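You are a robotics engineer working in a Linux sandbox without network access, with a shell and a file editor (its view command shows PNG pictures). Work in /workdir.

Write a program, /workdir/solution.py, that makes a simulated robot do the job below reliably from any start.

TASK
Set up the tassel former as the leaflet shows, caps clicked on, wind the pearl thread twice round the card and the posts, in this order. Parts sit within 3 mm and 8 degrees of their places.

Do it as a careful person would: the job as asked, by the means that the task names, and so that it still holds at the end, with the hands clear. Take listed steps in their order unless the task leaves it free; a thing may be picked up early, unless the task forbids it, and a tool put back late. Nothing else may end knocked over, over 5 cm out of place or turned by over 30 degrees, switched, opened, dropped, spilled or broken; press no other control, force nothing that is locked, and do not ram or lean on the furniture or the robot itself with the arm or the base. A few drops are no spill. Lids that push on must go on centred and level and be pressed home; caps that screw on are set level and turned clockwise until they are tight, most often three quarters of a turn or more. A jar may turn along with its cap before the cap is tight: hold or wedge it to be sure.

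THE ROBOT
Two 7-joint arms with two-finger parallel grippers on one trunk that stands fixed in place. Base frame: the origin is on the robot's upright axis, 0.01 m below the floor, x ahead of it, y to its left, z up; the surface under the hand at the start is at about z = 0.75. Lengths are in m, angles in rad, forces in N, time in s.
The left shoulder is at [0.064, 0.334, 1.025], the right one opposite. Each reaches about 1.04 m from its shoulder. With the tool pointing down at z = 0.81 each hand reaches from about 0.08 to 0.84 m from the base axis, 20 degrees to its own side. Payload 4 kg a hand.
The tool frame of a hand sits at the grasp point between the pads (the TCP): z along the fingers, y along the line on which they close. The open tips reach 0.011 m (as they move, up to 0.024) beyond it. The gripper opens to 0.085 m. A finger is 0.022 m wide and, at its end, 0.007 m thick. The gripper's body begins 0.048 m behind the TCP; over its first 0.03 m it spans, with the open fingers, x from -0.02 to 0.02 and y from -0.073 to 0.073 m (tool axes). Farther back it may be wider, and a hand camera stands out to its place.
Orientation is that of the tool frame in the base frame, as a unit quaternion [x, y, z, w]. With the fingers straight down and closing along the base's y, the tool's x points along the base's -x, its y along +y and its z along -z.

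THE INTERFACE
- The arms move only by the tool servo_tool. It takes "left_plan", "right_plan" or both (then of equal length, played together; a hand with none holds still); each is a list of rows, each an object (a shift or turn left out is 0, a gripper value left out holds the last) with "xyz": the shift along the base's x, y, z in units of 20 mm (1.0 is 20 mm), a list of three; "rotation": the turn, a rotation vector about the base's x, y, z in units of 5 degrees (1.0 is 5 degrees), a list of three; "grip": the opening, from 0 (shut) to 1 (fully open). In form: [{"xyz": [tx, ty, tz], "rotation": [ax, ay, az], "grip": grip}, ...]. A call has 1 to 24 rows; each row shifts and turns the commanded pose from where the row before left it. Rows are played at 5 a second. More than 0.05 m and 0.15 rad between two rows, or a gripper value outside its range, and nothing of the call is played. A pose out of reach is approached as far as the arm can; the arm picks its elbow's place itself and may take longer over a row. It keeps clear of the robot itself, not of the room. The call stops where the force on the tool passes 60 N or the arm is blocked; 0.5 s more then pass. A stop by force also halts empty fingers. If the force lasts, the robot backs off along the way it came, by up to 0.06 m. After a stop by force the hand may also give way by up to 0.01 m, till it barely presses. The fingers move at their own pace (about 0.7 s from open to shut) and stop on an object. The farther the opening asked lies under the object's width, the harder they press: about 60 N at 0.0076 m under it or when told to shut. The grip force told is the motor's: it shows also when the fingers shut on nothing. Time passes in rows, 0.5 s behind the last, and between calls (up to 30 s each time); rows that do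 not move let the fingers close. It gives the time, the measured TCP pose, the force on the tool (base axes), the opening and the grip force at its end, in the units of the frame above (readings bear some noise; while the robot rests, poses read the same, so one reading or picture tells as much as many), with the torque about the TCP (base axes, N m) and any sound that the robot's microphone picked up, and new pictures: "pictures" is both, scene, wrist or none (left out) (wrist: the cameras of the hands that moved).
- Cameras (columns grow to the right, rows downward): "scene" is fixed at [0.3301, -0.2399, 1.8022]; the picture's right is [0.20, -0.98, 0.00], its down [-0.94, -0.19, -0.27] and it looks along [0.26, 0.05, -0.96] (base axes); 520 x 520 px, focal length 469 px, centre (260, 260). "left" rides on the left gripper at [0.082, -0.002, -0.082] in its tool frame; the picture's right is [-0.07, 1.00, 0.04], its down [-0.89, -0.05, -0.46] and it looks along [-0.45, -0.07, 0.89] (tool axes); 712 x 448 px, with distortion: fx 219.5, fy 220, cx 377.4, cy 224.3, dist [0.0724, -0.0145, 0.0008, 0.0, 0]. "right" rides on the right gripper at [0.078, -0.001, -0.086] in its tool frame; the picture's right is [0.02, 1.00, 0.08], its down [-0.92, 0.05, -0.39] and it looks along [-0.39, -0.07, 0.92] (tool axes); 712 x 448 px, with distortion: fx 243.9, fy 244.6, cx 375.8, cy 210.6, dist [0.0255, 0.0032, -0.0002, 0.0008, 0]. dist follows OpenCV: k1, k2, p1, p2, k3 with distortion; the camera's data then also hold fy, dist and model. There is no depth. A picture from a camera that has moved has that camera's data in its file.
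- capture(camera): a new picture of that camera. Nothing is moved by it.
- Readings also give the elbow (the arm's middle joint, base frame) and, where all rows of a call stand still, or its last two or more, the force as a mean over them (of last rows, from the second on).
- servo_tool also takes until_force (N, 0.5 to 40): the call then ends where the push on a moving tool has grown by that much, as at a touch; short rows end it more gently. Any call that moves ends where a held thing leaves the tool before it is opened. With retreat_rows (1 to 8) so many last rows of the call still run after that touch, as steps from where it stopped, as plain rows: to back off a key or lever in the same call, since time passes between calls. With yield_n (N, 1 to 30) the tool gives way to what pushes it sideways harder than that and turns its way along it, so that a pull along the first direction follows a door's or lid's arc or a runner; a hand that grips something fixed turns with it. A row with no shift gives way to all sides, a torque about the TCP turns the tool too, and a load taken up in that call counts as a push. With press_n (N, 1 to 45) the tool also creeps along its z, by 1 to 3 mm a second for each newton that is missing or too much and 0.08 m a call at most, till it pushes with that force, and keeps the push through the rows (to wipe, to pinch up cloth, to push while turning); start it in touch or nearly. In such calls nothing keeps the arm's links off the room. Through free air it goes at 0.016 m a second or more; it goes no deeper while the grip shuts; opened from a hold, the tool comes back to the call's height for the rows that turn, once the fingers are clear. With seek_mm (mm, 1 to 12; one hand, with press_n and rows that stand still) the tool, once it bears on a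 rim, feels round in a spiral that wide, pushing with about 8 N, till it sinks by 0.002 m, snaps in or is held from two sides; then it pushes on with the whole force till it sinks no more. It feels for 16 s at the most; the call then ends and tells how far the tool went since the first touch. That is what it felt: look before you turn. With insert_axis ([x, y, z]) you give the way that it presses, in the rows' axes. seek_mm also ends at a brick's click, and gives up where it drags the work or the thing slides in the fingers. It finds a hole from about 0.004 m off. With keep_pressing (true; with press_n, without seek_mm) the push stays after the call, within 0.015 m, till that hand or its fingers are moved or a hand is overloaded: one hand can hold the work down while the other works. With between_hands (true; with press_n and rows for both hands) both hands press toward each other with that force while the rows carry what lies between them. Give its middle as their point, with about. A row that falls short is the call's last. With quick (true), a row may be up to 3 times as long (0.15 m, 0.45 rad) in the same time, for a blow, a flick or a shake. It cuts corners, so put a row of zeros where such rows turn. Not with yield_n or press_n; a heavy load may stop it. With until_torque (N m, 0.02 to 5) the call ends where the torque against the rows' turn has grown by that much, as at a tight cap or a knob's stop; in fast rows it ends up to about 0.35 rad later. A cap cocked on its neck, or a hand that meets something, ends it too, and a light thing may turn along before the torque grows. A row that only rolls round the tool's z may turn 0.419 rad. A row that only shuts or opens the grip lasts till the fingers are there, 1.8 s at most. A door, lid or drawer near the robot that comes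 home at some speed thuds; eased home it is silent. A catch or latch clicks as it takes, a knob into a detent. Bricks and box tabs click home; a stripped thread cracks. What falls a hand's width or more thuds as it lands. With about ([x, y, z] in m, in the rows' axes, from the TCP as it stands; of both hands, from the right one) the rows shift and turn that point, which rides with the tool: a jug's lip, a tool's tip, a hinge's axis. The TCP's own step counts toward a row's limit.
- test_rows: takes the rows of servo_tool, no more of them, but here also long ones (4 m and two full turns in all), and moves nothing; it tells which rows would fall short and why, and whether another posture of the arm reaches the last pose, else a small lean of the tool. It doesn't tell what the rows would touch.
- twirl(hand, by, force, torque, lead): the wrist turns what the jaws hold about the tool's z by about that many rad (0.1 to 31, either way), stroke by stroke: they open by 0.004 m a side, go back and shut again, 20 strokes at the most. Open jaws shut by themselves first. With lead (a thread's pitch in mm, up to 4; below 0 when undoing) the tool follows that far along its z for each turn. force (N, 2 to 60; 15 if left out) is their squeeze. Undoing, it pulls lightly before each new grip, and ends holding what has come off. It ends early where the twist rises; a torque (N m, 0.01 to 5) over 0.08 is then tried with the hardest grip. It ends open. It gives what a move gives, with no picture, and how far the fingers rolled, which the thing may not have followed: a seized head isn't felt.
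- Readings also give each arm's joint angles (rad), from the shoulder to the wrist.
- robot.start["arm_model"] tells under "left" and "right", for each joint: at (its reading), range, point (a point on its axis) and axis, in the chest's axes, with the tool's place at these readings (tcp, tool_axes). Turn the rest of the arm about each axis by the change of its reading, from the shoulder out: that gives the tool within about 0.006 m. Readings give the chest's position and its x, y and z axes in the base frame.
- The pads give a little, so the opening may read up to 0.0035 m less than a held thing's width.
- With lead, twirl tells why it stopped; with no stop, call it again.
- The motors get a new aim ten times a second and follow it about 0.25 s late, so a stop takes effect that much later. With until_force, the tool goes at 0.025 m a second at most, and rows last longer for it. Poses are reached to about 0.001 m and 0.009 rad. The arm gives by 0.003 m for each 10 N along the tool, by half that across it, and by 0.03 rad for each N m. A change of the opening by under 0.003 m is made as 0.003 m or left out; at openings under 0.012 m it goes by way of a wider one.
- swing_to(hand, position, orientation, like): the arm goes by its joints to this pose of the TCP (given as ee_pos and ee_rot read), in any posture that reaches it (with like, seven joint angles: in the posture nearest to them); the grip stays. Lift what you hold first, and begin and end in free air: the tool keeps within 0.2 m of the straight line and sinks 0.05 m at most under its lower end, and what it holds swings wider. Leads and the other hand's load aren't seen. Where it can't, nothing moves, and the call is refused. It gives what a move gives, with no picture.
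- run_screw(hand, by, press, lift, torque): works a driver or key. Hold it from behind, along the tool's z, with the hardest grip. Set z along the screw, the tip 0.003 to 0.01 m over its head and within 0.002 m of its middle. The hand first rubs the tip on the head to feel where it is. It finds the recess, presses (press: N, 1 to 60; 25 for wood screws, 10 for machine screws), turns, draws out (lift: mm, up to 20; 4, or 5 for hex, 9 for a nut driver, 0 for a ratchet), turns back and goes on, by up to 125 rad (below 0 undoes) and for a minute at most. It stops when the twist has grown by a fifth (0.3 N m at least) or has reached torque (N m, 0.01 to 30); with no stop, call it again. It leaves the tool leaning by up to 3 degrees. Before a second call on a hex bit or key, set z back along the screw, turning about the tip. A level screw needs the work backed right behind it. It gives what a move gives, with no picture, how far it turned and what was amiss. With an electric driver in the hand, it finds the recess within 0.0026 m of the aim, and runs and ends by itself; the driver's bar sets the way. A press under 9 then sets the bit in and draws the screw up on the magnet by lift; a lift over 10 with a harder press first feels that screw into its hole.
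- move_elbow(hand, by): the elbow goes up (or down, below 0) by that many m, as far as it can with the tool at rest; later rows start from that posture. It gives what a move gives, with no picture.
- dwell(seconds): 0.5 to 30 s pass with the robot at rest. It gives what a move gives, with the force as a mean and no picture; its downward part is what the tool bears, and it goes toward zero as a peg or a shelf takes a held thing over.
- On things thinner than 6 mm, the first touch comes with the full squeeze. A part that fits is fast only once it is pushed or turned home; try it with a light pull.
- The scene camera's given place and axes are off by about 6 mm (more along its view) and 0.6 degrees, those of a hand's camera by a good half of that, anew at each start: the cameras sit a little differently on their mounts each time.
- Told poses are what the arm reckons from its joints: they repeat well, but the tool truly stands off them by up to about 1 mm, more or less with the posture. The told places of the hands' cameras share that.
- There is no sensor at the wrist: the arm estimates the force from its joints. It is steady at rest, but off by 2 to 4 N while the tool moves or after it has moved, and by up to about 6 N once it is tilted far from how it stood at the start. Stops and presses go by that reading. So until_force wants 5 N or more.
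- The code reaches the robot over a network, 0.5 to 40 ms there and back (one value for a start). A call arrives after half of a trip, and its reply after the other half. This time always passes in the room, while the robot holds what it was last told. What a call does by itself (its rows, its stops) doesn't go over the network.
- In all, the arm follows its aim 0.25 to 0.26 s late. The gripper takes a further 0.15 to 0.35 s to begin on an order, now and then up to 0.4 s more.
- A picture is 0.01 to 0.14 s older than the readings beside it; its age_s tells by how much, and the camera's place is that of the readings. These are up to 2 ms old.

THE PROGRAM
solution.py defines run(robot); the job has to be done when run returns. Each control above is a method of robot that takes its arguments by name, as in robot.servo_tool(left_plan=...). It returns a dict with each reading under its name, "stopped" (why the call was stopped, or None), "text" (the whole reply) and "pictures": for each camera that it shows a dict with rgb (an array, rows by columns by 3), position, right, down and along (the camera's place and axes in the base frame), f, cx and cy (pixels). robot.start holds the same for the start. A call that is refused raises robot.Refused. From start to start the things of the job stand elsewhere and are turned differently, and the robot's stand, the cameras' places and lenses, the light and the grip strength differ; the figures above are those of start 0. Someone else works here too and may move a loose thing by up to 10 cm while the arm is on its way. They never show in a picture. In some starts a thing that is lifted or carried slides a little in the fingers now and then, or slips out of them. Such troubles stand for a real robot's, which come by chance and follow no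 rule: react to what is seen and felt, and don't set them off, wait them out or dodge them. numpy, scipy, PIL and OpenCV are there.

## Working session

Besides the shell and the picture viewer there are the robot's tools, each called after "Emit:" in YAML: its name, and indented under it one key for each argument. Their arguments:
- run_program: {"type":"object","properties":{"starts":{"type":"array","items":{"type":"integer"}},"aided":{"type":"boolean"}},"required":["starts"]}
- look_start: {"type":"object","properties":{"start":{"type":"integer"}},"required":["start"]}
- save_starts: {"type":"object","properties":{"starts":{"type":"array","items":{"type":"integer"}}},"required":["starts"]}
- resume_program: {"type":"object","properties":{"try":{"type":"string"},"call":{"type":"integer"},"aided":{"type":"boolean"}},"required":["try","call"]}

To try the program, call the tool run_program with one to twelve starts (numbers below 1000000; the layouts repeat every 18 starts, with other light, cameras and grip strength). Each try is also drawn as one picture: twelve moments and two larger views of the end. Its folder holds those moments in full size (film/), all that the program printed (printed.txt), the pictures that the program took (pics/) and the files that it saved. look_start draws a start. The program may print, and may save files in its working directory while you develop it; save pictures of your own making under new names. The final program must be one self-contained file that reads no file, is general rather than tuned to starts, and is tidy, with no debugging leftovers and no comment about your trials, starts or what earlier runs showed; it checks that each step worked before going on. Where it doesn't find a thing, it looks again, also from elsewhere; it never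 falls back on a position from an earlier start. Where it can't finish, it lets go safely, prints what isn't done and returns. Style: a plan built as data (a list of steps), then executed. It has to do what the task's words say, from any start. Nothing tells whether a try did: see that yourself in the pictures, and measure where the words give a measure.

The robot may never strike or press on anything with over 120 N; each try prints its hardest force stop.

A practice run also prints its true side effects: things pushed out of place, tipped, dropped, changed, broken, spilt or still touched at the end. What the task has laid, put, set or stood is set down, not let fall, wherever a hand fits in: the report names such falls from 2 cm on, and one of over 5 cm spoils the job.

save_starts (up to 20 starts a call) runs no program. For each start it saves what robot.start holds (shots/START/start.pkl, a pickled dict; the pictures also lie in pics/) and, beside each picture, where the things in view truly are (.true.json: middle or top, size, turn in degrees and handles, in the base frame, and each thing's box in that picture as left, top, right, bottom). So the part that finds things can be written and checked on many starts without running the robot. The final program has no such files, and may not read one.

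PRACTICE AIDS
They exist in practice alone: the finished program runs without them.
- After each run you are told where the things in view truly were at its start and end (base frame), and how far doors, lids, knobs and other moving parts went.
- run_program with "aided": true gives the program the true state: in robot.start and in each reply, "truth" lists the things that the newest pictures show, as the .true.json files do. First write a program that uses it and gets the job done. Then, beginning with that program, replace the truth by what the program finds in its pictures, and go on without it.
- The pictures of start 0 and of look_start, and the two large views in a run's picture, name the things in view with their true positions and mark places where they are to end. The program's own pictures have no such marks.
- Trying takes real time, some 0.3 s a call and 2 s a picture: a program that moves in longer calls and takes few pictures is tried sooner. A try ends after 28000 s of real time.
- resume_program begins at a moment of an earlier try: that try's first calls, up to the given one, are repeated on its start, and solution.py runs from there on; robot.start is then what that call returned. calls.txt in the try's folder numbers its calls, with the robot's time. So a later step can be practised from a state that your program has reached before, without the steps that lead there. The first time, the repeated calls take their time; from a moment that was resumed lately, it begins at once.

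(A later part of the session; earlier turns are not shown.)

```bash
cd /workdir; cat src/f_job.py
```

```text
# ---------------------------------------------------------------- the job

# Where the board may be looked for from: the camera's place, heading and lean.
OUTLOOKS = [((0.55, -0.17, 1.15), 0, 26), ((0.5, -0.42, 1.15), 0, 30), ((0.55, 0.08, 1.13), 25, 32)]
# Views of the board, with the camera's place in the board's frame. The first has bare table behind the fingers.
TOUR = {
    "right": [((-0.15, -0.1, 0.29), 0, 38), ((-0.08, 0.14, 0.29), -15, 30), ((-0.03, 0.02, 0.29), 80, 25),
              ((-0.03, -0.28, 0.3), 65, 32), ((-0.06, -0.17, 0.3), 0, 34), ((0, -0.04, 0.28), 0, 28)],
    "left": [((-0.15, 0.17, 0.29), 0, 38), ((-0.03, 0.17, 0.29), -75, 42), ((-0.02, 0.3, 0.3), -10, 36),
             ((-0.02, 0.48, 0.33), 0, 36)],
}
FRONT_VIEWS = [(-0.9, 0.45), (-0.9, -0.45)]
# Sideways tries, in mm, when a part meets the rim of its guide.
FEELERS = [(0, 0), (0, 1.1), (0, -1.1), (1.3, 0), (-1.3, 0), (1.1, 1.3), (-1.1, -1.3), (1.1, -1.3), (-1.1, 1.3),
           (0, 2.3), (0, -2.3), (0, 3.5), (0, -3.5), (2.5, 0), (-2.5, 0)]
# Bearings of the bead from the stand, counted on through the turns. The thread comes from the left and
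# behind; it has made two full turns when it runs on in that direction, to the right and a little forward.
WINDING_START, WINDING_END = 90, -90 - 2 * 360


class Job:
    def __init__(self, robot):
        reading = dict(robot.start)
        self.arms = self.right, self.left = Arm(robot, reading, "right"), Arm(robot, reading, "left")
        self.right.other, self.left.other = self.left, self.right
        self.bench = self.lost_at = self.stuck = None
        self.clicked, self.wound = set(), WINDING_START

    # ------------------------------------------------------------ moving

    @staticmethod
    def rest_pose(arm):
        return frame([0.47, arm.side * 0.44 - 0.02, 0.99], attitude(0, 22))

    def is_parked(self, *arms):
        return all(norm(arm.pose - self.rest_pose(arm)) < 0.05 for arm in arms or self.arms)

    def park(self, *arms):
        for arm in arms or self.arms:
            if not self.is_parked(arm):
                self.travel(arm, self.rest_pose(arm), FULLY_OPEN)

    def travel(self, arm, goal, gap=None, step=0.035):
        """Go up, across and down to the goal, as low and as straight as the things in the way allow."""
        if arm.twisted and not arm.part:
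            arm.go(raised(arm.pose, WORK_HEIGHT + 0.25 - arm.pose[2, 3]), 0.02)
            arm.swing(self.rest_pose(arm))
        start, carried = arm.pose, arm.boxes() + arm.boxes(gap)
        if arm.part:
            carried = arm.boxes() + arm.part.shape.placed(arm.hold)
        obstacles = self.bench.obstacles(arm.part) + arm.other.placed()
        aside = np.cross(Z, (goal - start)[:3, 3])
        levels = self.bench.table + np.arange(0.05, 0.33, 0.015)
        drawbacks = levels + (norm(aside) > 0.15 and not arm.part) * (levels < self.bench.table + 0.15)
        ends = []
        for pose in (start, goal):
            above = np.array([pose] + [raised(pose, max(level - pose[2, 3], 0)) for level in levels])
            ends.append(above[np.isfinite(arm.strain(arm.eased(above[1:]), 0.04)).cumprod().cumsum()])
        routes = []
        for i, detour in sorted(itertools.product(range(len(levels)), span(0.12, 0.04)),
                                key=lambda choice: drawbacks[choice[0]] + 0.8 * abs(choice[1])):
            up, over = ends[0][i], ends[1][i]
            middle = (up + over)[:3, 3] / 2 + detour * unit(aside)
            middle[2] = max(middle[2], levels[i])
            via = frame(middle, attitude(*(arm.angles(up) + arm.angles(over)) / 2))
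            way = arm.eased(np.array([up] + arm.between(up, via, 0.012) + arm.between(via, over, 0.012)))
            if np.isfinite(arm.strain(way, 0.06)).all():
                routes.append((min(clearance(way, carried, obstacles).min(),
                                   clearance(way, carried, self.bench.ground()).min() - 0.012), up, via, over))
                if routes[-1][0] > 0.013:
                    break
        room, up, via, over = max(routes, key=lambda route: round(route[0], 3), default=(0, None, None, None))
        if room < 0.002:
            stash("noway", arm=arm.name, goal=goal, gap=gap)  #DEV
            raise Trouble(f"there is no free way for the {arm.name} hand")
        slow = min(step, 0.02)
        legs = [(up, slow), (up, 1), (via, step), (over, step), (over, 1), (goal, slow)]
        if gap and gap > arm.gap + 0.004 and norm(up - start) > 0.004:
            arm.move([legs.pop(0)])
        arm.move(legs, gap)

    def look_from(self, arm, choices, keep_free=()):
        """A picture from the best of the choices (drawback, camera's place, heading, lean), or None."""
        poses = np.array([arm.aimed(*choice[1:]) for choice in choices])
        room = clearance(poses, arm.boxes(FULLY_OPEN),
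                         [*self.bench.obstacles(), *self.bench.ground(), *arm.other.placed(), *keep_free])
        costs = np.where(room > 0.025, [choice[0] for choice in choices] + arm.strain(poses, -0.05), np.inf)
        if not np.isfinite(costs.min()):
            return None
        self.travel(arm, poses[costs.argmin()], FULLY_OPEN)
        return arm.look()

    def look_round(self, place, height, directions):
        """Pictures of a place from above it, each from a slope (ahead, left) as the nearer arm sees it."""
        arm = self.left if place[1] > 0.1 else self.right
        self.park(arm.other)
        straight, views = bearing(place - arm.shoulder), []
        for ahead, left in directions:
            choices = [(3 * abs(back) + 10 * more + abs(swerve) / 60,
                        place + (height + more) * carry(turn(Z, straight + swerve), [ahead - back, left, 1]),
                        straight + swerve, 15 - 0.7 * np.arctan(ahead - back) / DEG)
                       for back in (-0.4, -0.2, 0, 0.2, 0.4, 0.7) for more in (0, 0.03, 0.06, 0.1, 0.14)
                       for swerve in span(45, 15)]
            views.append(self.look_from(arm, choices))
        if not any(views):
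            raise Trouble("the hand cannot get its camera there")
        return [view for view in views if view]

    def watch(self, arm, descent):
        """Bring the hand's camera to where it sees the stand and the other hand's part from the side."""
        stand, holder, choices = self.bench.stand, arm.other, []
        skin, gripper = carry(holder.pose @ holder.hold, holder.part.shape.skin), holder.placed()
        top = max(skin[:, 2].mean() - stand[2, 3] + 0.025, 0.165)
        for distance, height, lean, turned in lattice(np.arange(0.18, 0.4, 0.03), np.arange(0.17, 0.35, 0.02),
                                                      (50, 56, 62, 68, 74), range(10, 101, 10)):
            direction = bearing(stand[:3, 0]) - arm.side * turned
            heading, eye = np.clip(direction, -50, 50), stand[:3, 3] + carry(turn(Z, direction), [-distance, 0, height])
            top_in_sight = height - distance * np.cos((direction - heading) * DEG) * np.tan((76 - lean) * DEG)
            if top < top_in_sight < top + 0.045 and abs(direction - heading) < 36:
                aslant = abs(wrap(direction - bearing(holder.pose[:3, 1]), 180))
                drawback = aslant / 15 if holder.part.kind == "card" else abs(aslant - 28) / 35
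                drawback += 8 * (distance + height) + (lean - 50) / 60 + 0.3 / (0.05 + in_sight(eye, skin, gripper))
                choices.append((drawback, eye, heading, lean))
        view = self.look_from(arm, choices, holder.placed(raised(holder.pose, -descent - 0.01)))
        if view is None:
            raise Trouble("there is no place to watch the stand from")
        note("watch", carry(inv(stand) @ arm.pose, arm.eye), arm.angles(arm.pose), in_sight(carry(arm.pose, arm.eye), skin, gripper))  #DEV
        return view

    # ------------------------------------------------------------ looking

    def tour(self, arm, finger_views=None):
        """Pictures of this arm's half of the work; a list given is filled with pictures of the fingers."""
        views = []
        for eye, heading, lean in TOUR[arm.name]:
            view = self.look_from(arm, [(30 * abs(back), carry(self.bench.board, eye) - back * X, heading,
                                         lean + 150 * back) for back in span(0.12, 0.03)])
            if view and finger_views == []:
                arm.grip(0.02)
                finger_views += [copy.copy(view), arm.look()]
            views += [view] if view else []
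        return views

    def survey(self):
        """Find the board, the stand, the leaflet and the parts, and learn the cameras' errors."""
        for arm in (self.left, self.right):
            arm.swing(self.rest_pose(arm))
        for eye, heading, lean in OUTLOOKS:
            self.right.go(self.right.aimed(eye, heading, lean), 0.04)
            outlook = self.right.look()
            bench = self.bench = Bench.discover(outlook)
            if bench:
                break
        else:
            raise Trouble("the board with the stand is not to be seen")
        fingers = []
        views = [outlook] + self.tour(self.right, fingers)
        bench.calibrate(views, fingers, known=False)
        if not bench.find_leaflet(views):
            raise Trouble("the leaflet is not to be seen")
        stash("survey", views)  #DEV
        note("stand", versus("stand", bench.stand), "scale", bench.scale, self.right.camera.mount[:3, 3] / MM)  #DEV
        # The card shows only its edge from up here: its holder counts as filled until it is looked at closely.
        bench.parts.append(Part("card", bench.shapes["card"], raised(bench.holders()[2][0], 32 * bench.k)))
        for kind in ("post", "post", "cap", "cap", "collar", "collar"):
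            part = bench.search(views, kind, bench.board[:3, 3], 0.42, POSTURES[kind][:1])
            note("survey", kind, bench.last[:5], part and versus(kind, part.pose))  #DEV
            bench.parts += [part] if part else []
        self.park(self.right)
        fingers = []
        views = self.tour(self.left, fingers)
        seen_by_left = copy.copy(bench)
        seen_by_left.calibrate(views, fingers, known=True)
        self.left.correct((bench.board - seen_by_left.board)[:3, 3])
        note("offset", self.left.offset / MM)  #DEV
        bead = bench.search(views, "bead", carry(bench.board, [0.1, 0.42, 0]), 0.4, POSTURES["bead"])
        note("survey bead", bench.last[:5], bead and versus("bead", bead.pose))  #DEV
        bench.parts += [bead] if bead else []
        self.park(self.left)

    def hunt(self, kind):
        """Look for a part that is not where it was: near where it went missing, then everywhere."""
        bench, overhead = self.bench, [(-0.35, 0.35), (-0.35, -0.35), (0.05, 0)]

        def looks():
            if self.lost_at is not None:
                place, self.lost_at = np.r_[self.lost_at[:2], bench.table], None
                yield self.look_round(place, 0.31, overhead), place, 0.25
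            for arm in self.arms:
                self.park(arm.other)
                yield self.tour(arm), carry(bench.board, [0, 0.2 * arm.side + 0.1, 0]), 0.5
            place = carry(bench.board, np.array([-40, -OTHER_THINGS - 50, -10]) * bench.k)
            yield self.look_round(place, 0.31, overhead), place, 0.3

        for views, middle, reach in looks():
            stash("hunt " + kind, views, middle=middle, reach=reach)  #DEV
            part = bench.search(views, kind, middle, reach, POSTURES[kind])
            note("hunt", kind, bench.last[:6], part and versus(kind, part.pose))  #DEV
            if part:
                bench.parts.append(part)
                return

    def inspect(self, part):
        """Look closely at how a part lies now."""
        bench = self.bench
        directions = [(-0.4, 0.55), (-0.4, -0.55)] + [(0.5, 0)] * (part.kind in ("cap", "card"))
        for _ in range(3):
            views = self.look_round(part.place, 0.17, directions)
            stash("inspect " + part.kind, views, part)  #DEV
            bench.parts.remove(part)
            bench.prepare(views, part.kind)
            postures = [posture for posture in POSTURES[part.kind]
                        if part.kind == "cap" or abs(abs(posture[0][2, 2]) - abs(part.pose[2, 2])) < 0.75]
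            merit, pose = bench.fit(views, part.shape, part.place, postures or POSTURES[part.kind])
            note("inspect", part.kind, bench.last, versus(part.kind, pose))  #DEV
            if merit < SURE:
                other = bench.search(views, part.kind, part.place, 0.14, POSTURES[part.kind])
                note(" search", bench.last[:5], other and versus(part.kind, other.pose))  #DEV
                if other and (other.merit > merit + 0.1 or merit < FOUND):
                    merit, pose = other.merit, other.pose
            show("inspect", views[:2], part.shape, pose)  #DEV
            if not bench.is_found(merit, pose):
                self.lost_at = part.place
                raise Trouble(f"the {part.kind} is not where it was")
            skin, moved = carry(pose, part.shape.skin), norm(pose[:3, 3] - part.place)
            sunk = min(bench.floor(skin).min(), bench.board[2, 3]) - skin[:, 2].min()
            part.merit, part.pose = merit, raised(pose, max(sunk, 0))
            bench.parts.append(part)
            if moved < 0.025:
                break
        if part.kind == "bead":
            self.wound = self.bead_bearing(part)
        return views

    def register(self, views):
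        """Find the stand anew in the first picture, and bring the other pictures in line with it."""
        bench, main = self.bench, views[0]
        mounted = [(part.shape, inv(bench.stand) @ part.pose) for part in bench.parts
                   if part.seat is not None and part.kind == "post"]
        others = [box for part in bench.parts if part.seat is None or part.kind != "post" for box in part.boxes]
        for view in views:
            view.expect("green", others + bench.leaflet)

        def state(x):
            return nudged(bench.stand, [*x[:3], 0, 0, x[3]]), nudged(bench.board, [*x[4:6], x[2], 0, 0, x[6]])

        def sightings(view, pose, stand, board):
            things = [(bench.shapes["stand"], stand), (bench.shapes["board"], board)]
            things += [(shape, stand @ local) for shape, local in mounted]
            return [(view, shape, inv(pose) @ where) for shape, where in things]

        stand, board = state(settle(lambda x: sightings(main, main.pose, *state(x)),
                                    [0.003, 0.003, 0.0001, 0.02, 0.003, 0.003, 0.01], (6, 4, 2.5, 1.5)))
        note(" register", versus("stand", stand), [support([v], bench.shapes["stand"], stand[None])[0] for v in views])  #DEV
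        if support(views, bench.shapes["stand"], stand[None])[0] < FOUND:
            merit, top, _ = max((find_rectangle(view, stand[:3, 3] + 0.012 * Z, 0.12, (0.05, 0.07), span(60, 2),
                                                [bench.scale], 0.002) for view in views), key=first)
< truncated lines 260-368 >
... part.pose = frame(unit(shift) * max(norm((arm.pose - start)[:3, 3]) - 0.02, 0)) @ part.pose
        arm.move([(frame(-0.005 * unit(shift)) @ arm.pose, 0.01), (raised(arm.pose, 0.035), 0.01)])

    def slide(self, card):
        """Slide a fallen card over the board's edge under the fingertips, or first move a cap out of its way."""
        bench = self.bench
        found = plan_slide(bench, self.arms, card)
        near = [cap for cap in bench.loose("cap") if norm(cap.place - card.place) < ROOM_FOR_CARD]
        if found:
            arm, way = found
            note(" slide", arm.name, (inv(bench.board) @ way)[[0, 1, -1], :3, 3] / bench.k, arm.angles(way[[0, -1]]))  #DEV
            self.park(arm.other)
            higher = self.touch(arm, way[0], SLIDE_GAP)
            arm.move([(raised(pose, higher), 0.003) for pose in way[1:]], press_n=7)
            note(" slid", (arm.pose - way[-1])[:3, 3] / MM, arm.read("ft_force"))  #DEV
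            arm.go(raised(arm.pose, 0.035), 0.01)
            card.pose = bench.rested(card.shape, (way[-1] @ inv(way[0]) @ card.pose)[None])[0]
        elif near:
            grasp = self.fetch("cap", lambda cap: plan_to_spot(bench, self.arms, cap) if cap in near else None)
            self.set_down(grasp.arm, grasp.put)
        else:
            raise Trouble("the fingers cannot get at the card")

    def fetch(self, kind, plan):
        """Take a part by the grasp that plan(part) gives; where that is awkward, first move the part."""
        bench = self.bench
        for _ in range(8):
            if self.stuck:
                (part, views), self.stuck = self.stuck, None
            else:
                if all(part.misses > 1 and part.merit < SURE for part in bench.loose(kind)):
                    self.hunt(kind)
                if not bench.loose(kind):
                    raise Trouble(f"no loose {kind} is to be seen")
                part = min(bench.loose(kind), key=lambda part: part.misses + getattr(plan(part), "cost", 9))
                views = self.inspect(part)
            stash("plan " + kind, views, part)  #DEV
            grasp = direct = plan(part)
            if not direct or not (part.laid or part.upright):
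                grasp = cheapest(filter(None, [direct, plan_to_spot(bench, self.arms, part)]))
            if grasp is None:
                part.misses += 1
                (self.slide if part.flat else self.push)(part)
                continue
            note(" plan", grasp is direct, grasp.arm.name, grasp.cost, grasp.arm.angles(grasp.pick), grasp.end_lean, grasp.opening / MM, grasp.short)  #DEV
            self.pick(part, grasp, views)
            if grasp is direct:
                return grasp
            self.set_down(grasp.arm, grasp.put)
            part.misses, part.laid = 0, True
        raise Trouble(f"the {kind} does not come to lie as needed")

    def recover(self):
        """After a trouble: put back what is still held, and get both hands up."""
        for arm in self.arms:
            with contextlib.suppress(Trouble):
                if arm.holding and arm.part.kind != "bead":
                    back = arm.origin @ inv(arm.hold)
                    self.travel(arm, raised(back, 0.03))
                    if arm.part.kind in ("post", "card") and arm.origin[2, 2] > 0.9:
                        self.lower(arm, back, FEELERS, 0.018)
            with contextlib.suppress(Trouble):
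                if arm.holding:
                    arm.go(raised(arm.pose, self.bench.table - arm.pose[2, 3]), 0.002, until_force=5)
                    self.release(arm, 0.06)
            with contextlib.suppress(Trouble):
                if arm.part:
                    self.bench.parts.remove(arm.part)
                    self.lost_at, arm.part = arm.pose[:3, 3], None
                if arm.pose[2, 3] < WORK_HEIGHT + 0.12:
                    arm.go(raised(arm.pose, 0.05), 0.015)

    # ------------------------------------------------------------ building

    def seat_goal(self, arm, side):
        """The tool pose at which the held part is in its seat."""
        part = arm.part
        seat, now = seat_pose(self.bench, part.kind, side), arm.pose @ arm.hold
        if part.kind in ROUND:
            level = Rotation.align_vectors(Z, now[:3, 2])[0].as_matrix()
            return frame(seat[:3, 3], level @ now[:3, :3]) @ inv(arm.hold)
        alike = [seat @ turn(axis, 180) for axis in (0 * Z, X, Y, Z)]
        return min(alike, key=lambda pose: norm(pose[:3, :3] - now[:3, :3])) @ inv(arm.hold)

    def line_up(self, arm, side, side_view=None):
        """Hold the part over its seat, by what both cameras see; gives the tool pose at the seat."""
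        hover = HANDLING[arm.part.kind].hover * self.bench.k
        for _ in range(4):
            self.measure_hold(arm, [arm.look(), side_view or arm.other.look()])
            goal, side_view = self.seat_goal(arm, side), None
            over, skin = arm.eased(raised(goal, hover)[None])[0], carry(arm.hold, arm.part.shape.skin)
            if norm(carry(over, skin) - carry(arm.pose, skin), axis=1).max() < 0.003:
                break
            arm.go(over, 0.005)
        return goal

    def lower(self, arm, goal, feelers, entry, short=0):
        """Lower the held part along its guide, feeling for the way in. Tells whether it got there."""
        legs = [(entry - 0.008, 0.002), (short + 0.004, 0.005), (short or -0.003, 0.002)]
        for shift in feelers:
            aim = frame(self.bench.stand[:3, :2] @ shift * MM) @ goal
            arm.go(raised(aim, entry + 0.003), 0.003)
            for force in (6, 10, 15):
                left = arm.pose[2, 3] - goal[2, 3]
                arm.move([(raised(aim, left), 1)] + [(raised(aim, height), step) for height, step in legs
                                                     if height < left], until_force=force)
                left = arm.pose[2, 3] - goal[2, 3]
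                note(" lower", shift, force, "left", left / MM, "entry", entry / MM, (arm.pose - aim)[:2, 3] / MM, arm.read("ft_force"))  #DEV
                if left < short + 0.0045:
                    return True
                if left > entry - 0.005:
                    break
            arm.go(raised(arm.pose, max(entry + 0.007 - left, 0.003)), 0.005)
        return False

    @staticmethod
    def press(arm, top):
        """Press on a cap from above with the shut fingertips, till it is heard to click."""
        axes, lean = arm.pose[:3, :3], arm.angles(arm.pose)[1]
        touch = frame(top - axes @ [-min(0.6 * lean, 7.5) * MM, 0, tip_reach(0)], axes)
        arm.grip(0)
        for depth in (0.018, 0.028, 0.04):
            arm.go(raised(touch, 0.008), 0.008)
            arm.go(raised(touch, -depth), 0.003, until_force=40)
            note(" press", arm.clicked, (arm.pose - touch)[:3, 3] / MM, arm.read("ft_force"), str(arm.reading["stopped"])[:20])  #DEV
            arm.go(raised(arm.pose, depth + 0.008), 0.008)
            if arm.clicked:
                break

    def mount(self, kind, side):
        """Bring a part of this kind to its seat."""
        bench = self.bench
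        grasp = self.fetch(kind, lambda part: plan_to_seat(bench, self.arms, part, side))
        arm, hover, entry = grasp.arm, HANDLING[kind].hover * bench.k, HANDLING[kind].entry * bench.k
        self.travel(arm, raised(grasp.put, hover - grasp.short), step=0.03)
        side_view, arm.clicked = self.watch(arm.other, hover), False
        for feelers in (FEELERS[:1], FEELERS[:5], FEELERS):
            if self.lower(arm, self.line_up(arm, side, side_view), feelers, entry, grasp.short):
                break
            arm.go(raised(self.seat_goal(arm, side), hover), 0.005)
            side_view = None
        else:
            raise Trouble(f"the {kind} does not go into its place")
        arm.part.seat = side
        self.release(arm, max(bench.stand[2, 3] + 0.185 - arm.pose[2, 3], 0.03))
        if kind == "cap" and not arm.clicked:
            self.press(arm, carry(seat_pose(bench, kind, side), 10 * bench.k * Z))
        if kind == "cap" and arm.clicked:
            self.clicked.add(side)

    def is_seated(self, kind, side):
        """Look whether a part of this kind is in the seat; note one that is stuck on the way there."""
        bench = self.bench
        put = [part for part in bench.parts if (part.kind, part.seat) == (kind, side)]
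        part = Part(kind, bench.shapes[kind], seat_pose(bench, kind, side))
        bench.parts.append(part)
        try:
            views = self.look_round(part.place, 0.14, FRONT_VIEWS)
            bench.parts = [other for other in bench.parts if other not in put]
            stash("seated " + kind, views, part, side=side)  #DEV
            self.register(views)
        finally:
            bench.parts.remove(part)
        bench.prepare(views, kind)
        seat, doubt = seat_pose(bench, kind, side), spread(0.8, 0.8, 0.8, 1, 1, 1)
        heights = np.arange(0, HANDLING[kind].entry + 3, 1.5) * bench.k
        poses = np.array([raised(seat, height) for height in heights])
        rough = climb(views, part.shape, poses, doubt, unlikely=0.12 * (heights > 0))
        part.pose = refine(views, part.shape, rough, doubt)
        note(" SEATED", kind, versus(kind, part.pose), (part.pose - seat)[:3, 3] / MM, support(views, part.shape, part.pose[None]))  #DEV
        show("seated", views, part.shape, part.pose)  #DEV
        merit, high = support(views, part.shape, part.pose[None])[0], part.pose[2, 3] - seat[2, 3] > 0.003
        there = merit > 0.25
        if kind == "card":
            there, high = (high and merit > SURE, True) if bench.gap_is_open(views) else (merit > 0.2, False)
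            note(" gap", bench.last)  #DEV
        if not there:
            self.lost_at = part.place if put else self.lost_at
            return False
        bench.parts.append(part)
        if high or kind == "cap" and side not in self.clicked:
            self.stuck = part, views
            return False
        part.pose, part.seat = seat, side
        return True

    # ------------------------------------------------------------ winding

    def bead_bearing(self, bead):
        return self.wound + wrap(bearing(carry(inv(self.bench.stand), bead.place)) - self.wound)

    def bead_is_round(self):
        return any(self.bead_bearing(bead) < WINDING_END + 20 for bead in self.bench.loose("bead"))

    def wind(self):
        """Lead the bead clockwise round the former at the card's height, and lay it down beside it."""
        bench, arm = self.bench, self.right
        if self.bead_is_round():
            return
        grasp = self.fetch("bead", lambda bead: cheapest(grasps(bench, arm, bead, 0, 0)))
        bead, axes = arm.part, attitude(bearing(bench.stand[:3, 0]), 25)
        bearings, places = winding_way(self.wound, min(self.wound - 1, WINDING_END))
        self.travel(arm, frame(carry(bench.stand, places[0]) - axes @ arm.hold[:3, 3], axes), step=0.012)
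        if abs(wrap(self.wound)) > 50:  # from behind the former, the gripper hides the stand
            self.register([arm.look()])
        poses = [frame(place - axes @ arm.hold[:3, 3], axes) for place in carry(bench.stand, places)]
        for start in range(1, len(poses), 12):
            self.wound = bearings[start:start + 12].mean()
            arm.move([(pose, 0.02) for pose in poses[start:start + 12]])
            note(" wind", self.wound, arm.gap / MM, arm.read("ft_force"))  #DEV
        self.wound = bearings[-1]
        for end in (104, 112, 120, 128):
            onward = frame(bench.stand[:3, 3], bench.board[:3, :3]) @ turn(Z, -end)
            spots = carry(onward, lattice([0.092, 0.1, 0.108], [0], [8.6 * bench.k]))
            laid = with_put(bench, bead, grasp._replace(cost=0, end_lean=38), spots, range(-15, 46, 15), 0.05)
            if laid.cost < 1.3:
                break
        note(" lay", end, laid.cost, (inv(bench.stand) @ laid.put)[:3, 3], arm.angles(laid.put))  #DEV
        self.set_down(arm, laid.put)

    def is_wound(self):
        """Look whether the bead lies beyond the second turn, the thread crosses the card and the caps are on."""
        bench = self.bench
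        if not self.bead_is_round():
            return False
        self.inspect(bench.loose("bead")[0])
        views = self.look_round(carry(bench.stand, 0.065 * Z), 0.14, FRONT_VIEWS)
        tops = self.look_round(carry(bench.stand, 0.13 * Z), 0.14, FRONT_VIEWS[:1])
        stash("wound", views + tops)  #DEV
        self.register(views + tops)
        show("wound", views + tops, bench.shapes["stand"], bench.stand, lift=0.05)  #DEV
        caps = []
        for cap in (part for part in bench.parts if part.kind == "cap" and part.seat is not None):
            bench.prepare(tops, "cap", cap)
            pose = climb(tops, cap.shape, cap.pose[None], spread(1, 1, 1, 1, 1, 1))
            caps.append(support(tops, cap.shape, pose[None])[0])
        note(" WOUND", self.bead_bearing(bench.loose("bead")[0]), caps, bench.strands(views), bench.last)  #DEV
        return self.bead_is_round() and bench.strands(views) > 0 and min(caps) > FOUND


class Step(NamedTuple):
    aim: str
    do: Callable
    check: Callable
    arguments: tuple = ()


PLAN = [
    Step("find the things", Job.survey, Job.is_parked),
    Step("right post in its socket", Job.mount, Job.is_seated, ("post", -1)),
    Step("left post in its socket", Job.mount, Job.is_seated, ("post", 1)),
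    Step("collar on the right post", Job.mount, Job.is_seated, ("collar", -1)),
    Step("collar on the left post", Job.mount, Job.is_seated, ("collar", 1)),
    Step("card in the grooves", Job.mount, Job.is_seated, ("card", 0)),
    Step("cap clicked on the right post", Job.mount, Job.is_seated, ("cap", -1)),
    Step("cap clicked on the left post", Job.mount, Job.is_seated, ("cap", 1)),
    Step("thread wound twice round the finished former", Job.wind, Job.is_wound),
    Step("hands clear", Job.park, Job.is_parked),
]
TRIES = 6


def attempt(job, step, action, times=1):
    """Run one of a step's actions; after each trouble, make things safe. Gives its result, or None."""
    for _ in range(times):
        try:
            return action(job, *step.arguments)
        except (Trouble, ValueError) as trouble:
            print(f"{step.aim}: {trouble}")
            job.recover()
    return None


def run(robot):
    job = Job(robot)
    for number, step in enumerate(PLAN):
        note("==", step.aim); stash("step %d" % number)  #DEV
        for _ in range(TRIES):
            attempt(job, step, step.do)
            if attempt(job, step, step.check, times=3):
                break
        else:
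            if job.bench:
                attempt(job, PLAN[-1], Job.park)
            print("Not done:", "; ".join(step.aim for step in PLAN[number:-1]))
            return
    print("The former is set up and the thread is wound twice round it.")
```

```bash
cd /workdir; sed -n 258,372p src/f_job.py
```

```text
            merit, top, _ = max((find_rectangle(view, stand[:3, 3] + 0.012 * Z, 0.12, (0.05, 0.07), span(60, 2),
                                                [bench.scale], 0.002) for view in views), key=first)
            if merit > FOUND:
                bench.put_stand(raised(top, -0.012))
            raise Trouble("the stand is not where it was")
        bench.board = board
        bench.put_stand(stand)
        for view in views[1:]:
            shift = settle(lambda x: sightings(view, nudged(view.pose, x), stand, board),
                           spread(1, 1, 1, 0.15, 0.15, 0.15))
            view.told = nudged(view.pose, shift) @ inv(view.camera.mount)

    def measure_hold(self, arm, views):
        """See how the held part sits in the fingers."""
        part = arm.part
        part.pose = arm.pose @ arm.hold
        stash("held " + part.kind, views, part)  #DEV
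        self.register(views)
        self.bench.prepare(views, part.kind, part)
        axes = arm.pose[:3, :3]
        grip = arm.pose @ frame((tip_reach(arm.gap) - 0.008) * Z)
        slides = lattice(span(6, 2), [0], span(6, 3), [0], span(12, 2 if part.kind in ("post", "card") else 6), [0])
        if part.kind == "cap":
            slides = slides[slides[:, 4] == 0]
        poses = nudged(grip, slides * spread(1, 1, 1, 1, 1, 1), axes) @ inv(grip) @ part.pose
        doubt = spread(1.2, 0.3, 1.2, 0.3, 1.5, 0.3)
        unlikely = 0.09 * np.tanh(norm(slides * [1, 1, 1, 0, 0.5, 0], axis=1) / 6)
        part.pose = refine(views, part.shape, climb(views, part.shape, poses, doubt, axes, unlikely), doubt, axes)
        note(" held", (inv(arm.pose) @ part.pose - arm.hold)[:3, 3] / MM, Rotation.from_matrix((inv(arm.pose) @ part.pose @ inv(arm.hold))[:3, :3]).as_rotvec() / DEG, versus(part.kind, part.pose), [support([view], part.shape, part.pose[None])[0] for view in views])  #DEV
        show("held", views, part.shape, part.pose)  #DEV
        arm.hold = inv(arm.pose) @ part.pose

    # ------------------------------------------------------------ taking and setting down

    def reach(self, part, grasp, views):
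        """Bring the open fingers round the part, after a last look at it from just above."""
        arm = grasp.arm
        self.travel(arm, raised(grasp.pick, 0.04), grasp.opening)
        close = arm.look()
        self.bench.prepare([close], part.kind, part)
        hold = inv(grasp.pick) @ part.pose
        level = spread(0.7, 0.7, 0.01, 0.01, 0.01, 0.01 if part.kind in ROUND else 1)
        part.pose = refine([close] + views[-1:], part.shape, part.pose, level)
        note(" over", versus(part.kind, part.pose), support([close], part.shape, part.pose[None]))  #DEV
        show("over", [close], part.shape, part.pose)  #DEV
        if support([close], part.shape, part.pose[None])[0] < -0.15:
            raise Trouble(f"the {part.kind} is no longer under the hand")
        goal = part.pose @ inv(hold)
        if arm.go(goal, 0.005, until_force=7):
            if arm.pose[2, 3] - goal[2, 3] > 0.002:
                raise Trouble(f"the fingers met something on their way to the {part.kind}")
            arm.go(raised(arm.pose, 0.0007))

    def touch(self, arm, pose, gap):
        """Set the fingertips down gently at the pose; gives how much higher than it they came to rest."""
        self.travel(arm, raised(pose, 0.035), gap)
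        arm.move([(raised(pose, 0.005), 0.005), (raised(pose, -0.008), 0.001)], until_force=5)
        note(" touch", (arm.pose - pose)[:3, 3] / MM, arm.read("ft_force"))  #DEV
        if arm.pose[2, 3] > pose[2, 3] + 0.005:
            raise Trouble("the fingers met something on their way down")
        return arm.pose[2, 3] - pose[2, 3]

    def scoop(self, card, grasp):
        """Lift the overhanging end of a lying card on one finger, till the card is in line with the pads."""
        arm, way = grasp.arm, scoop_way(self.bench, card.pose, grasp.pick)
        higher = self.touch(arm, way[0], grasp.opening) + 0.0007
        arm.move([(raised(pose, higher), 0.004) for pose in way])
        card.pose = arm.pose @ inv(grasp.pick) @ card.pose

    def pick(self, part, grasp, views):
        """Take the part and lift it a little."""
        arm = grasp.arm
        part.misses += 1
        self.park(arm.other)
        if part.flat:
            self.scoop(part, grasp)
        else:
            self.reach(part, grasp, views)
        arm.grip(grasp.width - 0.004)
        note(" gap", arm.gap / MM, grasp.width / MM, (arm.pose - goal)[:3, 3] / MM)  #DEV
        if not max(0.4 * grasp.width, grasp.width - 0.003) < arm.gap < grasp.width + 0.0022:
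            arm.grip(grasp.opening)
            raise Trouble(f"the fingers did not get the {part.kind} properly")
        arm.part, arm.width, arm.origin, arm.hold = part, grasp.width, part.pose, inv(arm.pose) @ part.pose
        arm.hold[1, 3] = 0
        arm.go(raised(arm.pose, 0.03), 0.01)

    @staticmethod
    def release(arm, rise):
        part, arm.part = arm.part, None
        part.pose = arm.pose @ arm.hold
        arm.grip(max(arm.gap + 0.007, 0.012))
        arm.move([(raised(arm.pose, 0.02), 0.008), (raised(arm.pose, rise), 0.02)])

    def set_down(self, arm, put):
        self.travel(arm, raised(put, 0.03), step=0.012 if arm.part.kind == "bead" else 0.03)
        arm.move([(raised(put, 0.006), 0.005), (raised(put, -0.003), 0.0015)], until_force=5)
        self.release(arm, 0.06)

    def push(self, part):
        """Push a part that the fingers cannot get round to a better place."""
        arm, start, shift = plan_push(self.bench, self.arms, part)
        note(" push", arm.name, start[:3, 3], arm.angles(start), shift)  #DEV
        self.park(arm.other)
        arm.grip(0)
        self.travel(arm, raised(start, 0.035))
        if arm.go(start, 0.005, until_force=7):
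            raise Trouble(f"the fingers met something beside the {part.kind}")
        arm.go(frame(shift) @ start, 0.01, until_force=10)
        note(" pushed", (arm.pose - start)[:3, 3], arm.read("ft_force"))  #DEV
        part.pose = frame(unit(shift) * max(norm((arm.pose - start)[:3, 3]) - 0.02, 0)) @ part.pose
        arm.move([(frame(-0.005 * unit(shift)) @ arm.pose, 0.01), (raised(arm.pose, 0.035), 0.01)])

    def slide(self, card):
        """Slide a fallen card over the board's edge under the fingertips, or first move a cap out of its way."""
```

```bash
cd /workdir; cat src/e_plan.py
```

```text
# ---------------------------------------------------------------- choosing a grasp

class Handling(NamedTuple):
    """How a kind of part is held and put in its place; lengths in mm."""
    widths: dict        # turn of the closing line from the part's y: (width, cost)
    grip_height: float  # of the gripped point, along the part's z
    offset: float       # how far that point may lie off the pads' middle line
    bite: tuple         # how far it lies inside the pads: at least, and at best
    lean: float         # of the fingers, at best
    seat: float = 0     # height of the part's middle over the stand's foot
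    entry: float = 0    # height over the seat at which it meets what guides it
    hover: float = 0    # height over the seat at which it is lined up


def all_round(width):
    return {spin: (width, 0) for spin in range(0, 360, 15)}


HANDLING = {
    "post": Handling({0: (18, 0), 180: (18, 0), 90: (14, 0.8), 270: (14, 0.8)}, 39, 8, (2, 12), 30, 72, 20, 40),
    "collar": Handling({0: (37.2, 0), 180: (37.2, 0), 90: (33.2, 1), 270: (33.2, 1)}, 0, 4, (-2, 3), 33, 42, 92, 106),
    "card": Handling({90: (2, 0), 270: (2, 0)}, 36, 0, (11, 11), 22, 88, 80, 92),
    "cap": Handling(all_round(24), -2.5, 8, (2.4, 6), 18, 137, 9, 16),
    "bead": Handling(all_round(18), 0, 7, (2.5, 5), 20),
}
ROUND = ("cap", "bead")
TWO_SIDED = ("collar", "card")
# A fallen card is lifted by one end to this slope, with the fingers this far open, and then taken by its faces.
SCOOP_SLOPE, SCOOP_GAP = 40, 0.016
SLIDE_GAP = 0.02


class Grasp(NamedTuple):
    cost: float
    arm: Arm
    pick: np.ndarray        # the tool pose that takes the part
    width: float
    opening: float
    spin: float             # turn of the closing line from the part's y
    end_lean: float         # the lean at which the part lies as wanted
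    put: np.ndarray = None  # the tool pose that sets it down
    short: float = 0        # the last bit of the way, which it slides by itself where the fingers do not fit


def seat_pose(bench, kind, side):
    return bench.stand @ frame(np.array([0, side * SOCKET_Y, HANDLING[kind].seat]) * bench.k)


def take_pose(bench, part, point, axes, width, end_lean, drop):
    """The tool pose with these axes that holds the point deepest while the fingertips clear the
    surface, here and (but for the drop allowed) where it is set down; and that depth in mm."""
    handling = HANDLING[part.kind]
    bites = lattice(span(handling.offset, 1), [0], np.arange(handling.bite[0], handling.bite[1] + 0.1, 0.4))
    tips = (bites * [-1, 0, 1] * MM)[:, None] + CORNERS[::2] * [0.0105, width / 2 + 0.008, 0]
    here = point + tips @ axes.T
    spare = (4 if part.kind == "bead" else 1.2 + 2.5 * (part.misses % 2) * (part.kind == "collar")) * MM
    end_axes = attitude(0, end_lean)
    underside = ((carry(part.pose, part.shape.skin) - point) @ axes @ end_axes[2]).min()
    fine = ((here[..., 2] > bench.floor(here, 2.5) + spare) & (tips @ end_axes[2] > underside - drop)).all(1)
    depth = np.minimum(bites[:, 2], 12 - np.abs(bites[:, 0]) * 1.15)
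    best = np.where(fine, depth - 0.1 * np.abs(bites[:, 0]), -np.inf).argmax()
    if not fine[best] or depth[best] < handling.bite[0]:
        return None, 0
    return frame(point - axes @ (bites[best] * [1, 0, -1] * MM + tip_reach(width) * Z), axes), depth[best]


def crowding(bench, arm, poses, gap, but):
    """A cost for how near the gripper comes to other things (inf where it would touch them)."""
    room = clearance(poses, arm.boxes(gap), bench.obstacles(but))
    above = clearance(poses, arm.boxes(gap), bench.ground(2.5))
    return np.where((room > 0.0015) & (above > -0.0005), (0.003 / np.maximum(room, 0.001)) ** 1.5, np.inf)


def tip_at(place, axes, gap, side=0):
    """The tool pose with the leading corner of a leaning fingertip at the place (side 0: midway between both)."""
    return frame(place - axes @ [-0.008, side * gap / 2, tip_reach(gap)], axes)


def lying(place, direction):
    return frame(place) @ turn(Z, direction) @ turn(Y, 90)


def scoop_way(bench, card, pinch):
    """Tool poses that lead the lower finger under the end of a lying card and lift it on an arc."""
    out, length = -unit(card[:3, 2] * [1, 1, 0] * (pinch[:3, 2] @ card[:3, 2])), 80 * bench.k
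    axes = turn(np.cross(out, Z), SCOOP_SLOPE)[:3, :3] @ pinch[:3, :3]
    hinge = np.r_[card[:2, 3], bench.table + 0.0065] - (length / 2 + 0.008) * out
    places = [hinge + length * (np.cos(slope) * out + np.sin(slope) * Z) - 0.005 * slope * out
              for slope in np.linspace(0, SCOOP_SLOPE * DEG, 5)]
    return np.array([tip_at(place, axes, SCOOP_GAP, -np.sign(axes[2, 1]))
                     for place in [places[0] + 0.02 * out] + places])


def scoops(bench, arm, part, card):
    """The ways to take the card, lying at this pose, by an end that overhangs the board."""
    end, found = carry(card, lattice([0], [-12, 12], [29]) * bench.k), []
    if bench.floor(end).max() > bench.table or end[:, 2].min() < bench.table + 0.008:
        return []
    for heading, lean in itertools.product((90, -90), range(15, 51, 7)):
        pinch = card @ tip_at(34 * bench.k * Z, attitude(heading, lean), 0)
        way = scoop_way(bench, card, pinch)
        cost = lean / 15 + (arm.strain(way) + crowding(bench, arm, raised(way, 0.003), SCOOP_GAP, part)).max()
        found += [Grasp(cost, arm, pinch, 2 * bench.k, SCOOP_GAP, 90, lean)] * bool(np.isfinite(cost))
    return found


def grasps(bench, arm, part, tilt, drop):
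    """The best ways to take the part such that it can be set down with its axis at this tilt."""
    handling, axes, found = HANDLING[part.kind], part.pose[:3, :3], []
    if part.flat:
        return [grasp for end in (0, 180)
                for grasp in scoops(bench, arm, part, lying(part.place, bearing(axes[:, 2]) + end))]
    if part.kind == "bead":
        axes = turn(Z, bearing(axes[:, 2]))[:3, :3]
    elif part.kind == "cap":
        level = unit(np.cross(Z + 1e-4 * X, axes[:, 2]))
        axes = np.c_[np.cross(level, axes[:, 2]), level, axes[:, 2]]
    chance = np.random.default_rng(part.misses)
    lowered = range(0, 90, 20) if part.kind == "post" and not part.upright else [0]
    for (spin, (width, cost)), lower in itertools.product(handling.widths.items(), lowered):
        line, width = axes @ turn(Z, spin)[:3, 1], width * bench.k
        point = carry(part.pose, (handling.grip_height - lower) * bench.k * Z)
        if abs(line[2]) > 0.55:
            continue
        cost += lower / 60 + 2 * line[2] ** 2 + 2 * np.sin(spin * DEG) ** 2 * (part.kind == "bead")
        for lean in range(-25, 76, 5):
            tool = attitude(bearing(line) - 90, lean, np.arcsin(line[2]) / DEG)
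            axis = axes[:, 2] @ tool
            upright = np.arctan2(axis[0], -axis[2]) / DEG
            end_lean = wrap(upright + tilt - 20, 180 if part.kind in TWO_SIDED else 360) + 20
            if not -50 < end_lean < 80:
                continue
            pick, depth = take_pose(bench, part, point, tool, width, end_lean, drop)
            if pick is not None:
                total = (cost + abs(end_lean - handling.lean) / 35 + ((lean - 25) / 60) ** 2
                         + (handling.bite[1] - depth) / (1 + np.ptp(handling.bite))
                         + 0.3 * min(part.misses, 3) * chance.random())
                found += [Grasp(total + dearer, arm, pick, width, width + more, spin, end_lean)
                          for more, dearer in ((0.014, 0), (0.007, 0.5))]
    if not found:
        return []
    picks, openings = np.array([grasp.pick for grasp in found]), np.array([grasp.opening for grasp in found])
    costs = np.array([grasp.cost for grasp in found]) + arm.strain(picks) / 2 + arm.strain(raised(picks, 0.05)) / 2
    for opening in np.unique(openings[np.isfinite(costs)]):
        chosen = (openings == opening) & np.isfinite(costs)
        costs[chosen] += crowding(bench, arm, picks[chosen], opening, part)
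    return [found[i]._replace(cost=costs[i]) for i in np.argsort(costs)[:24] if np.isfinite(costs[i])]


def with_put(bench, part, grasp, places, headings, hover):
    """The grasp with the best of the tool poses that bring the part's middle to one of the places."""
    arm, hold = grasp.arm, inv(grasp.pick) @ part.pose
    puts = np.array([frame(place - axes @ hold[:3, 3], axes) for place in places
                     for axes in attitude(np.asarray(headings), grasp.end_lean)])
    over = arm.eased(raised(puts, hover), hold, part)
    costs = (arm.strain(puts) + arm.strain(over)) / 2 + 30 * norm((over - puts)[:, :3, 2], axis=1)
    costs += norm(puts[:, :3, 3] - part.place, axis=1)
    chosen = np.argsort(costs)[:30]
    costs = costs[chosen] + crowding(bench, arm, raised(puts[chosen], 0.002), grasp.width + 0.006, part)
    return grasp._replace(cost=grasp.cost + costs.min(), put=puts[chosen[costs.argmin()]])


def cheapest(options):
    best = min(options, key=first, default=None)
    return best if best is not None and np.isfinite(best.cost) else None


def plan_to_seat(bench, arms, part, side):
    """A grasp with which the part can go straight to its seat, or None."""
    seat, hover = seat_pose(bench, part.kind, side), HANDLING[part.kind].hover * bench.k
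    choices = [grasp._replace(cost=grasp.cost + 0.25 * arm.side) for arm in arms
               for grasp in grasps(bench, arm, part, 0, -0.0005) if part.kind == "post" or 0 <= grasp.end_lean < 61]
    for short in (0, 0.005, 0.01, 0.015) if part.kind == "card" else (0,):
        options = []
        for grasp in choices:
            turns = np.arange(0, 360, 15) if part.kind in ROUND else np.array([0, 180]) + grasp.spin
            options.append(with_put(bench, part, grasp._replace(short=short), [seat[:3, 3] + short * Z],
                                    bearing(seat[:3, 0]) + turns, hover + 0.003 - short))
        if cheapest(options):
            return cheapest(options)
    return None


def plan_to_spot(bench, arms, part):
    """A grasp with which the part can be set down at a free spot: upright, or else on its side,
    near the robot and with its top to the left, from where it is easy to take again."""
    if part.kind == "card":
        return None
    spots, options = bench.free_spots(part), []
    for arm, tilt in itertools.product(arms, (0,) if part.upright else (0, 90, -90)):
        for grasp in grasps(bench, arm, part, tilt, 0.002)[:12]:
            turned = attitude(0, grasp.end_lean) @ grasp.pick[:3, :3].T @ part.pose[:3, :3]
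            places, headings, detour = spots - (part.shape.skin @ turned[2]).min() * Z, np.arange(0, 360, 20), 1.2
            if tilt:
                places = places[places[:, 0] < places[:, 0].min() + 0.12]
                headings = 80 - bearing(turned[:, 2]) + span(40, 20)
                detour = 20 if part.laid else 3.2 if part.kind == "post" else 6
            options.append(with_put(bench, part, grasp._replace(cost=grasp.cost + detour), places, headings, 0.05))
    return cheapest(options)


def ways_out(bench, part):
    """The straight, free slides that bring the part into the open or nearer, the best first."""
    things = bench.obstacles(part) + bench.ground()[1:] * bool(bench.floor(part.place[None])[0] == bench.table)
    found, lengths = [], np.arange(0, 0.4, 0.005)
    for direction in bearing(bench.board[:3, 0]) + np.arange(0, 360, 15):
        shifts = lengths[:, None] * turn(Z, direction)[:3, 0]
        room = clearance(nudged(part.pose, np.c_[shifts, 0 * shifts]), part.shape.boxes, things)
        free = (room > min(room[0], 0.004) - 0.004).cumprod() * (lengths > 0.025)
        aslant = np.sin(2 * (direction - bearing(part.pose[:3, 2])) * DEG) ** 2 * (part.kind == "post")
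        costs = lengths + 4 * np.maximum((part.place + shifts)[:, 0], 0.65) - 20 * np.minimum(room, 0.035) + aslant / 2
        if free.any():
            best = np.where(free, costs, np.inf).argmin()
            found.append((costs[best], shifts[best]))
    return [shift for _, shift in sorted(found, key=first)]


def plan_push(bench, arms, part):
    """An arm, a tool pose and a shift by which the shut fingertips push the part to a better place."""
    choices = lattice(span(90, 30), (10, 22, 35), span(0.006, 0.006), span(0.003, 0.003))
    for shift, arm in itertools.product(ways_out(bench, part), arms):
        along, axes = unit(shift), attitude(bearing(bench.board[:3, 0]) + choices[:, 0], choices[:, 1])
        lowest = part.place + choices[:, 2:] @ [np.cross(Z, along), Z]
        skin = carry(part.pose, part.shape.skin) - part.place
        behind = (skin @ along)[np.abs(skin @ np.cross(Z, along)) < 0.025].min() - 0.025
        poses = np.array([tip_at(place, tool, 0) for place, tool in zip(lowest, axes)])
        costs = 100 * np.abs(choices[:, 2:]).sum(1)
        for distance in np.linspace(behind, norm(shift) + behind + 0.02, 12):
            pushing = frame(distance * along) @ poses
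            costs += (arm.strain(pushing) + crowding(bench, arm, pushing, 0, part)) / 12
        if np.isfinite(costs.min()):
            return arm, frame(behind * along) @ poses[costs.argmin()], shift + 0.02 * along
    raise Trouble(f"the fingers cannot get at the {part.kind}")


def ways_to_edge(bench, arms, part):
    """Ways, as poses, on which a fallen card slides over the board to where it can be scooped up."""
    things, start = bench.obstacles(part), np.r_[part.place[:2], bench.board[2, 3] + bench.k]
    flat, shares = lying(start, bearing(part.pose[:3, 2])), np.linspace(0, 1, 16)[:, None, None]

    def room(pose, steps):
        return clearance(nudged(pose, steps.reshape(-1, 6)), part.shape.boxes, things).reshape(steps.shape[:-1])

    bends = lattice(span(0.08, 0.008), span(0.08, 0.008), [0], [0], [0], [0])
    bends = bends[bench.floor(start + bends[:, :3], -15) > bench.table]
    tight = min(room(part.pose, np.zeros((1, 6)))[0] - 0.001, 0.001)
    bends = bends[room(part.pose, shares * bends).min(0) > tight]
    goals = [(-96, y, 180) for y in span(200, 6)] + [(x, 216 * side, 90 * side) for x in span(80, 8) for side in (-1, 1)]
    goals = [bench.board @ lying(np.array([x, y, 1]) * bench.k, direction) for x, y, direction in goals]
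    ends = [np.r_[goal[:3, 3] - start, 0, 0, wrap(bearing(goal[:3, 2]) - bearing(flat[:3, 2]), 180) * DEG]
            for goal in goals]
    for end, goal in sorted(zip(ends, goals), key=lambda pair: norm(pair[0][:2]) + 0.04 * abs(pair[0][5])):
        if len(bends) and room(flat, end[None])[0] > 0.002 and any(scoops(bench, arm, part, goal) for arm in arms):
            rooms = room(flat, bends + shares * (end - bends))
            costs = norm(bends, axis=1) + norm((end - bends)[:, :2], axis=1) - 10 * rooms.clip(0, 0.005).mean(0)
            costs[rooms.min(0) < -0.002] = np.inf
            if np.isfinite(costs.min()):
                bend = bends[costs.argmin()]
                yield nudged(flat, np.r_[shares[::15, 0] * bend, bend + shares[3::3, 0] * (end - bend)])


def plan_slide(bench, arms, part):
    """An arm and the tool poses with which its fingertips slide a fallen card to the board's edge, or None."""
    if bench.floor(carry(part.pose, part.shape.skin)).max() == bench.table:
        return None
    for way in ways_to_edge(bench, arms, part):
        options = []
        for arm, heading, lean in itertools.product(arms, range(-120, 121, 30), (8, 20, 32)):
            poses = way @ inv(way[0]) @ tip_at(part.place + bench.k * Z, attitude(heading, lean), SLIDE_GAP)
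            cost = lean / 30 + (arm.strain(poses) + crowding(bench, arm, raised(poses, 0.003), SLIDE_GAP, part)).max()
            options += [(cost, arm, poses)] * bool(np.isfinite(cost))
        if options:
            return min(options, key=first)[1:]
    return None


def winding_way(start, end):
    """Evenly spaced bearings and places, in the stand's frame, on a rounded loop about the former."""
    bearings = np.linspace(start, end, 1000)
    ahead, left = np.cos(bearings * DEG), np.sin(bearings * DEG)
    radius = ((ahead / np.where(ahead > 0, 0.078, 0.04)) ** 4 + (left / 0.105) ** 4) ** -0.25
    places = np.c_[radius * ahead, radius * left, np.full(len(radius), 0.108)]
    walked = np.r_[0, np.cumsum(norm(np.diff(places, axis=0), axis=1))]
    chosen = np.r_[np.searchsorted(walked, np.arange(0, walked[-1], 0.012)), -1]
    return bearings[chosen], places[chosen]
```

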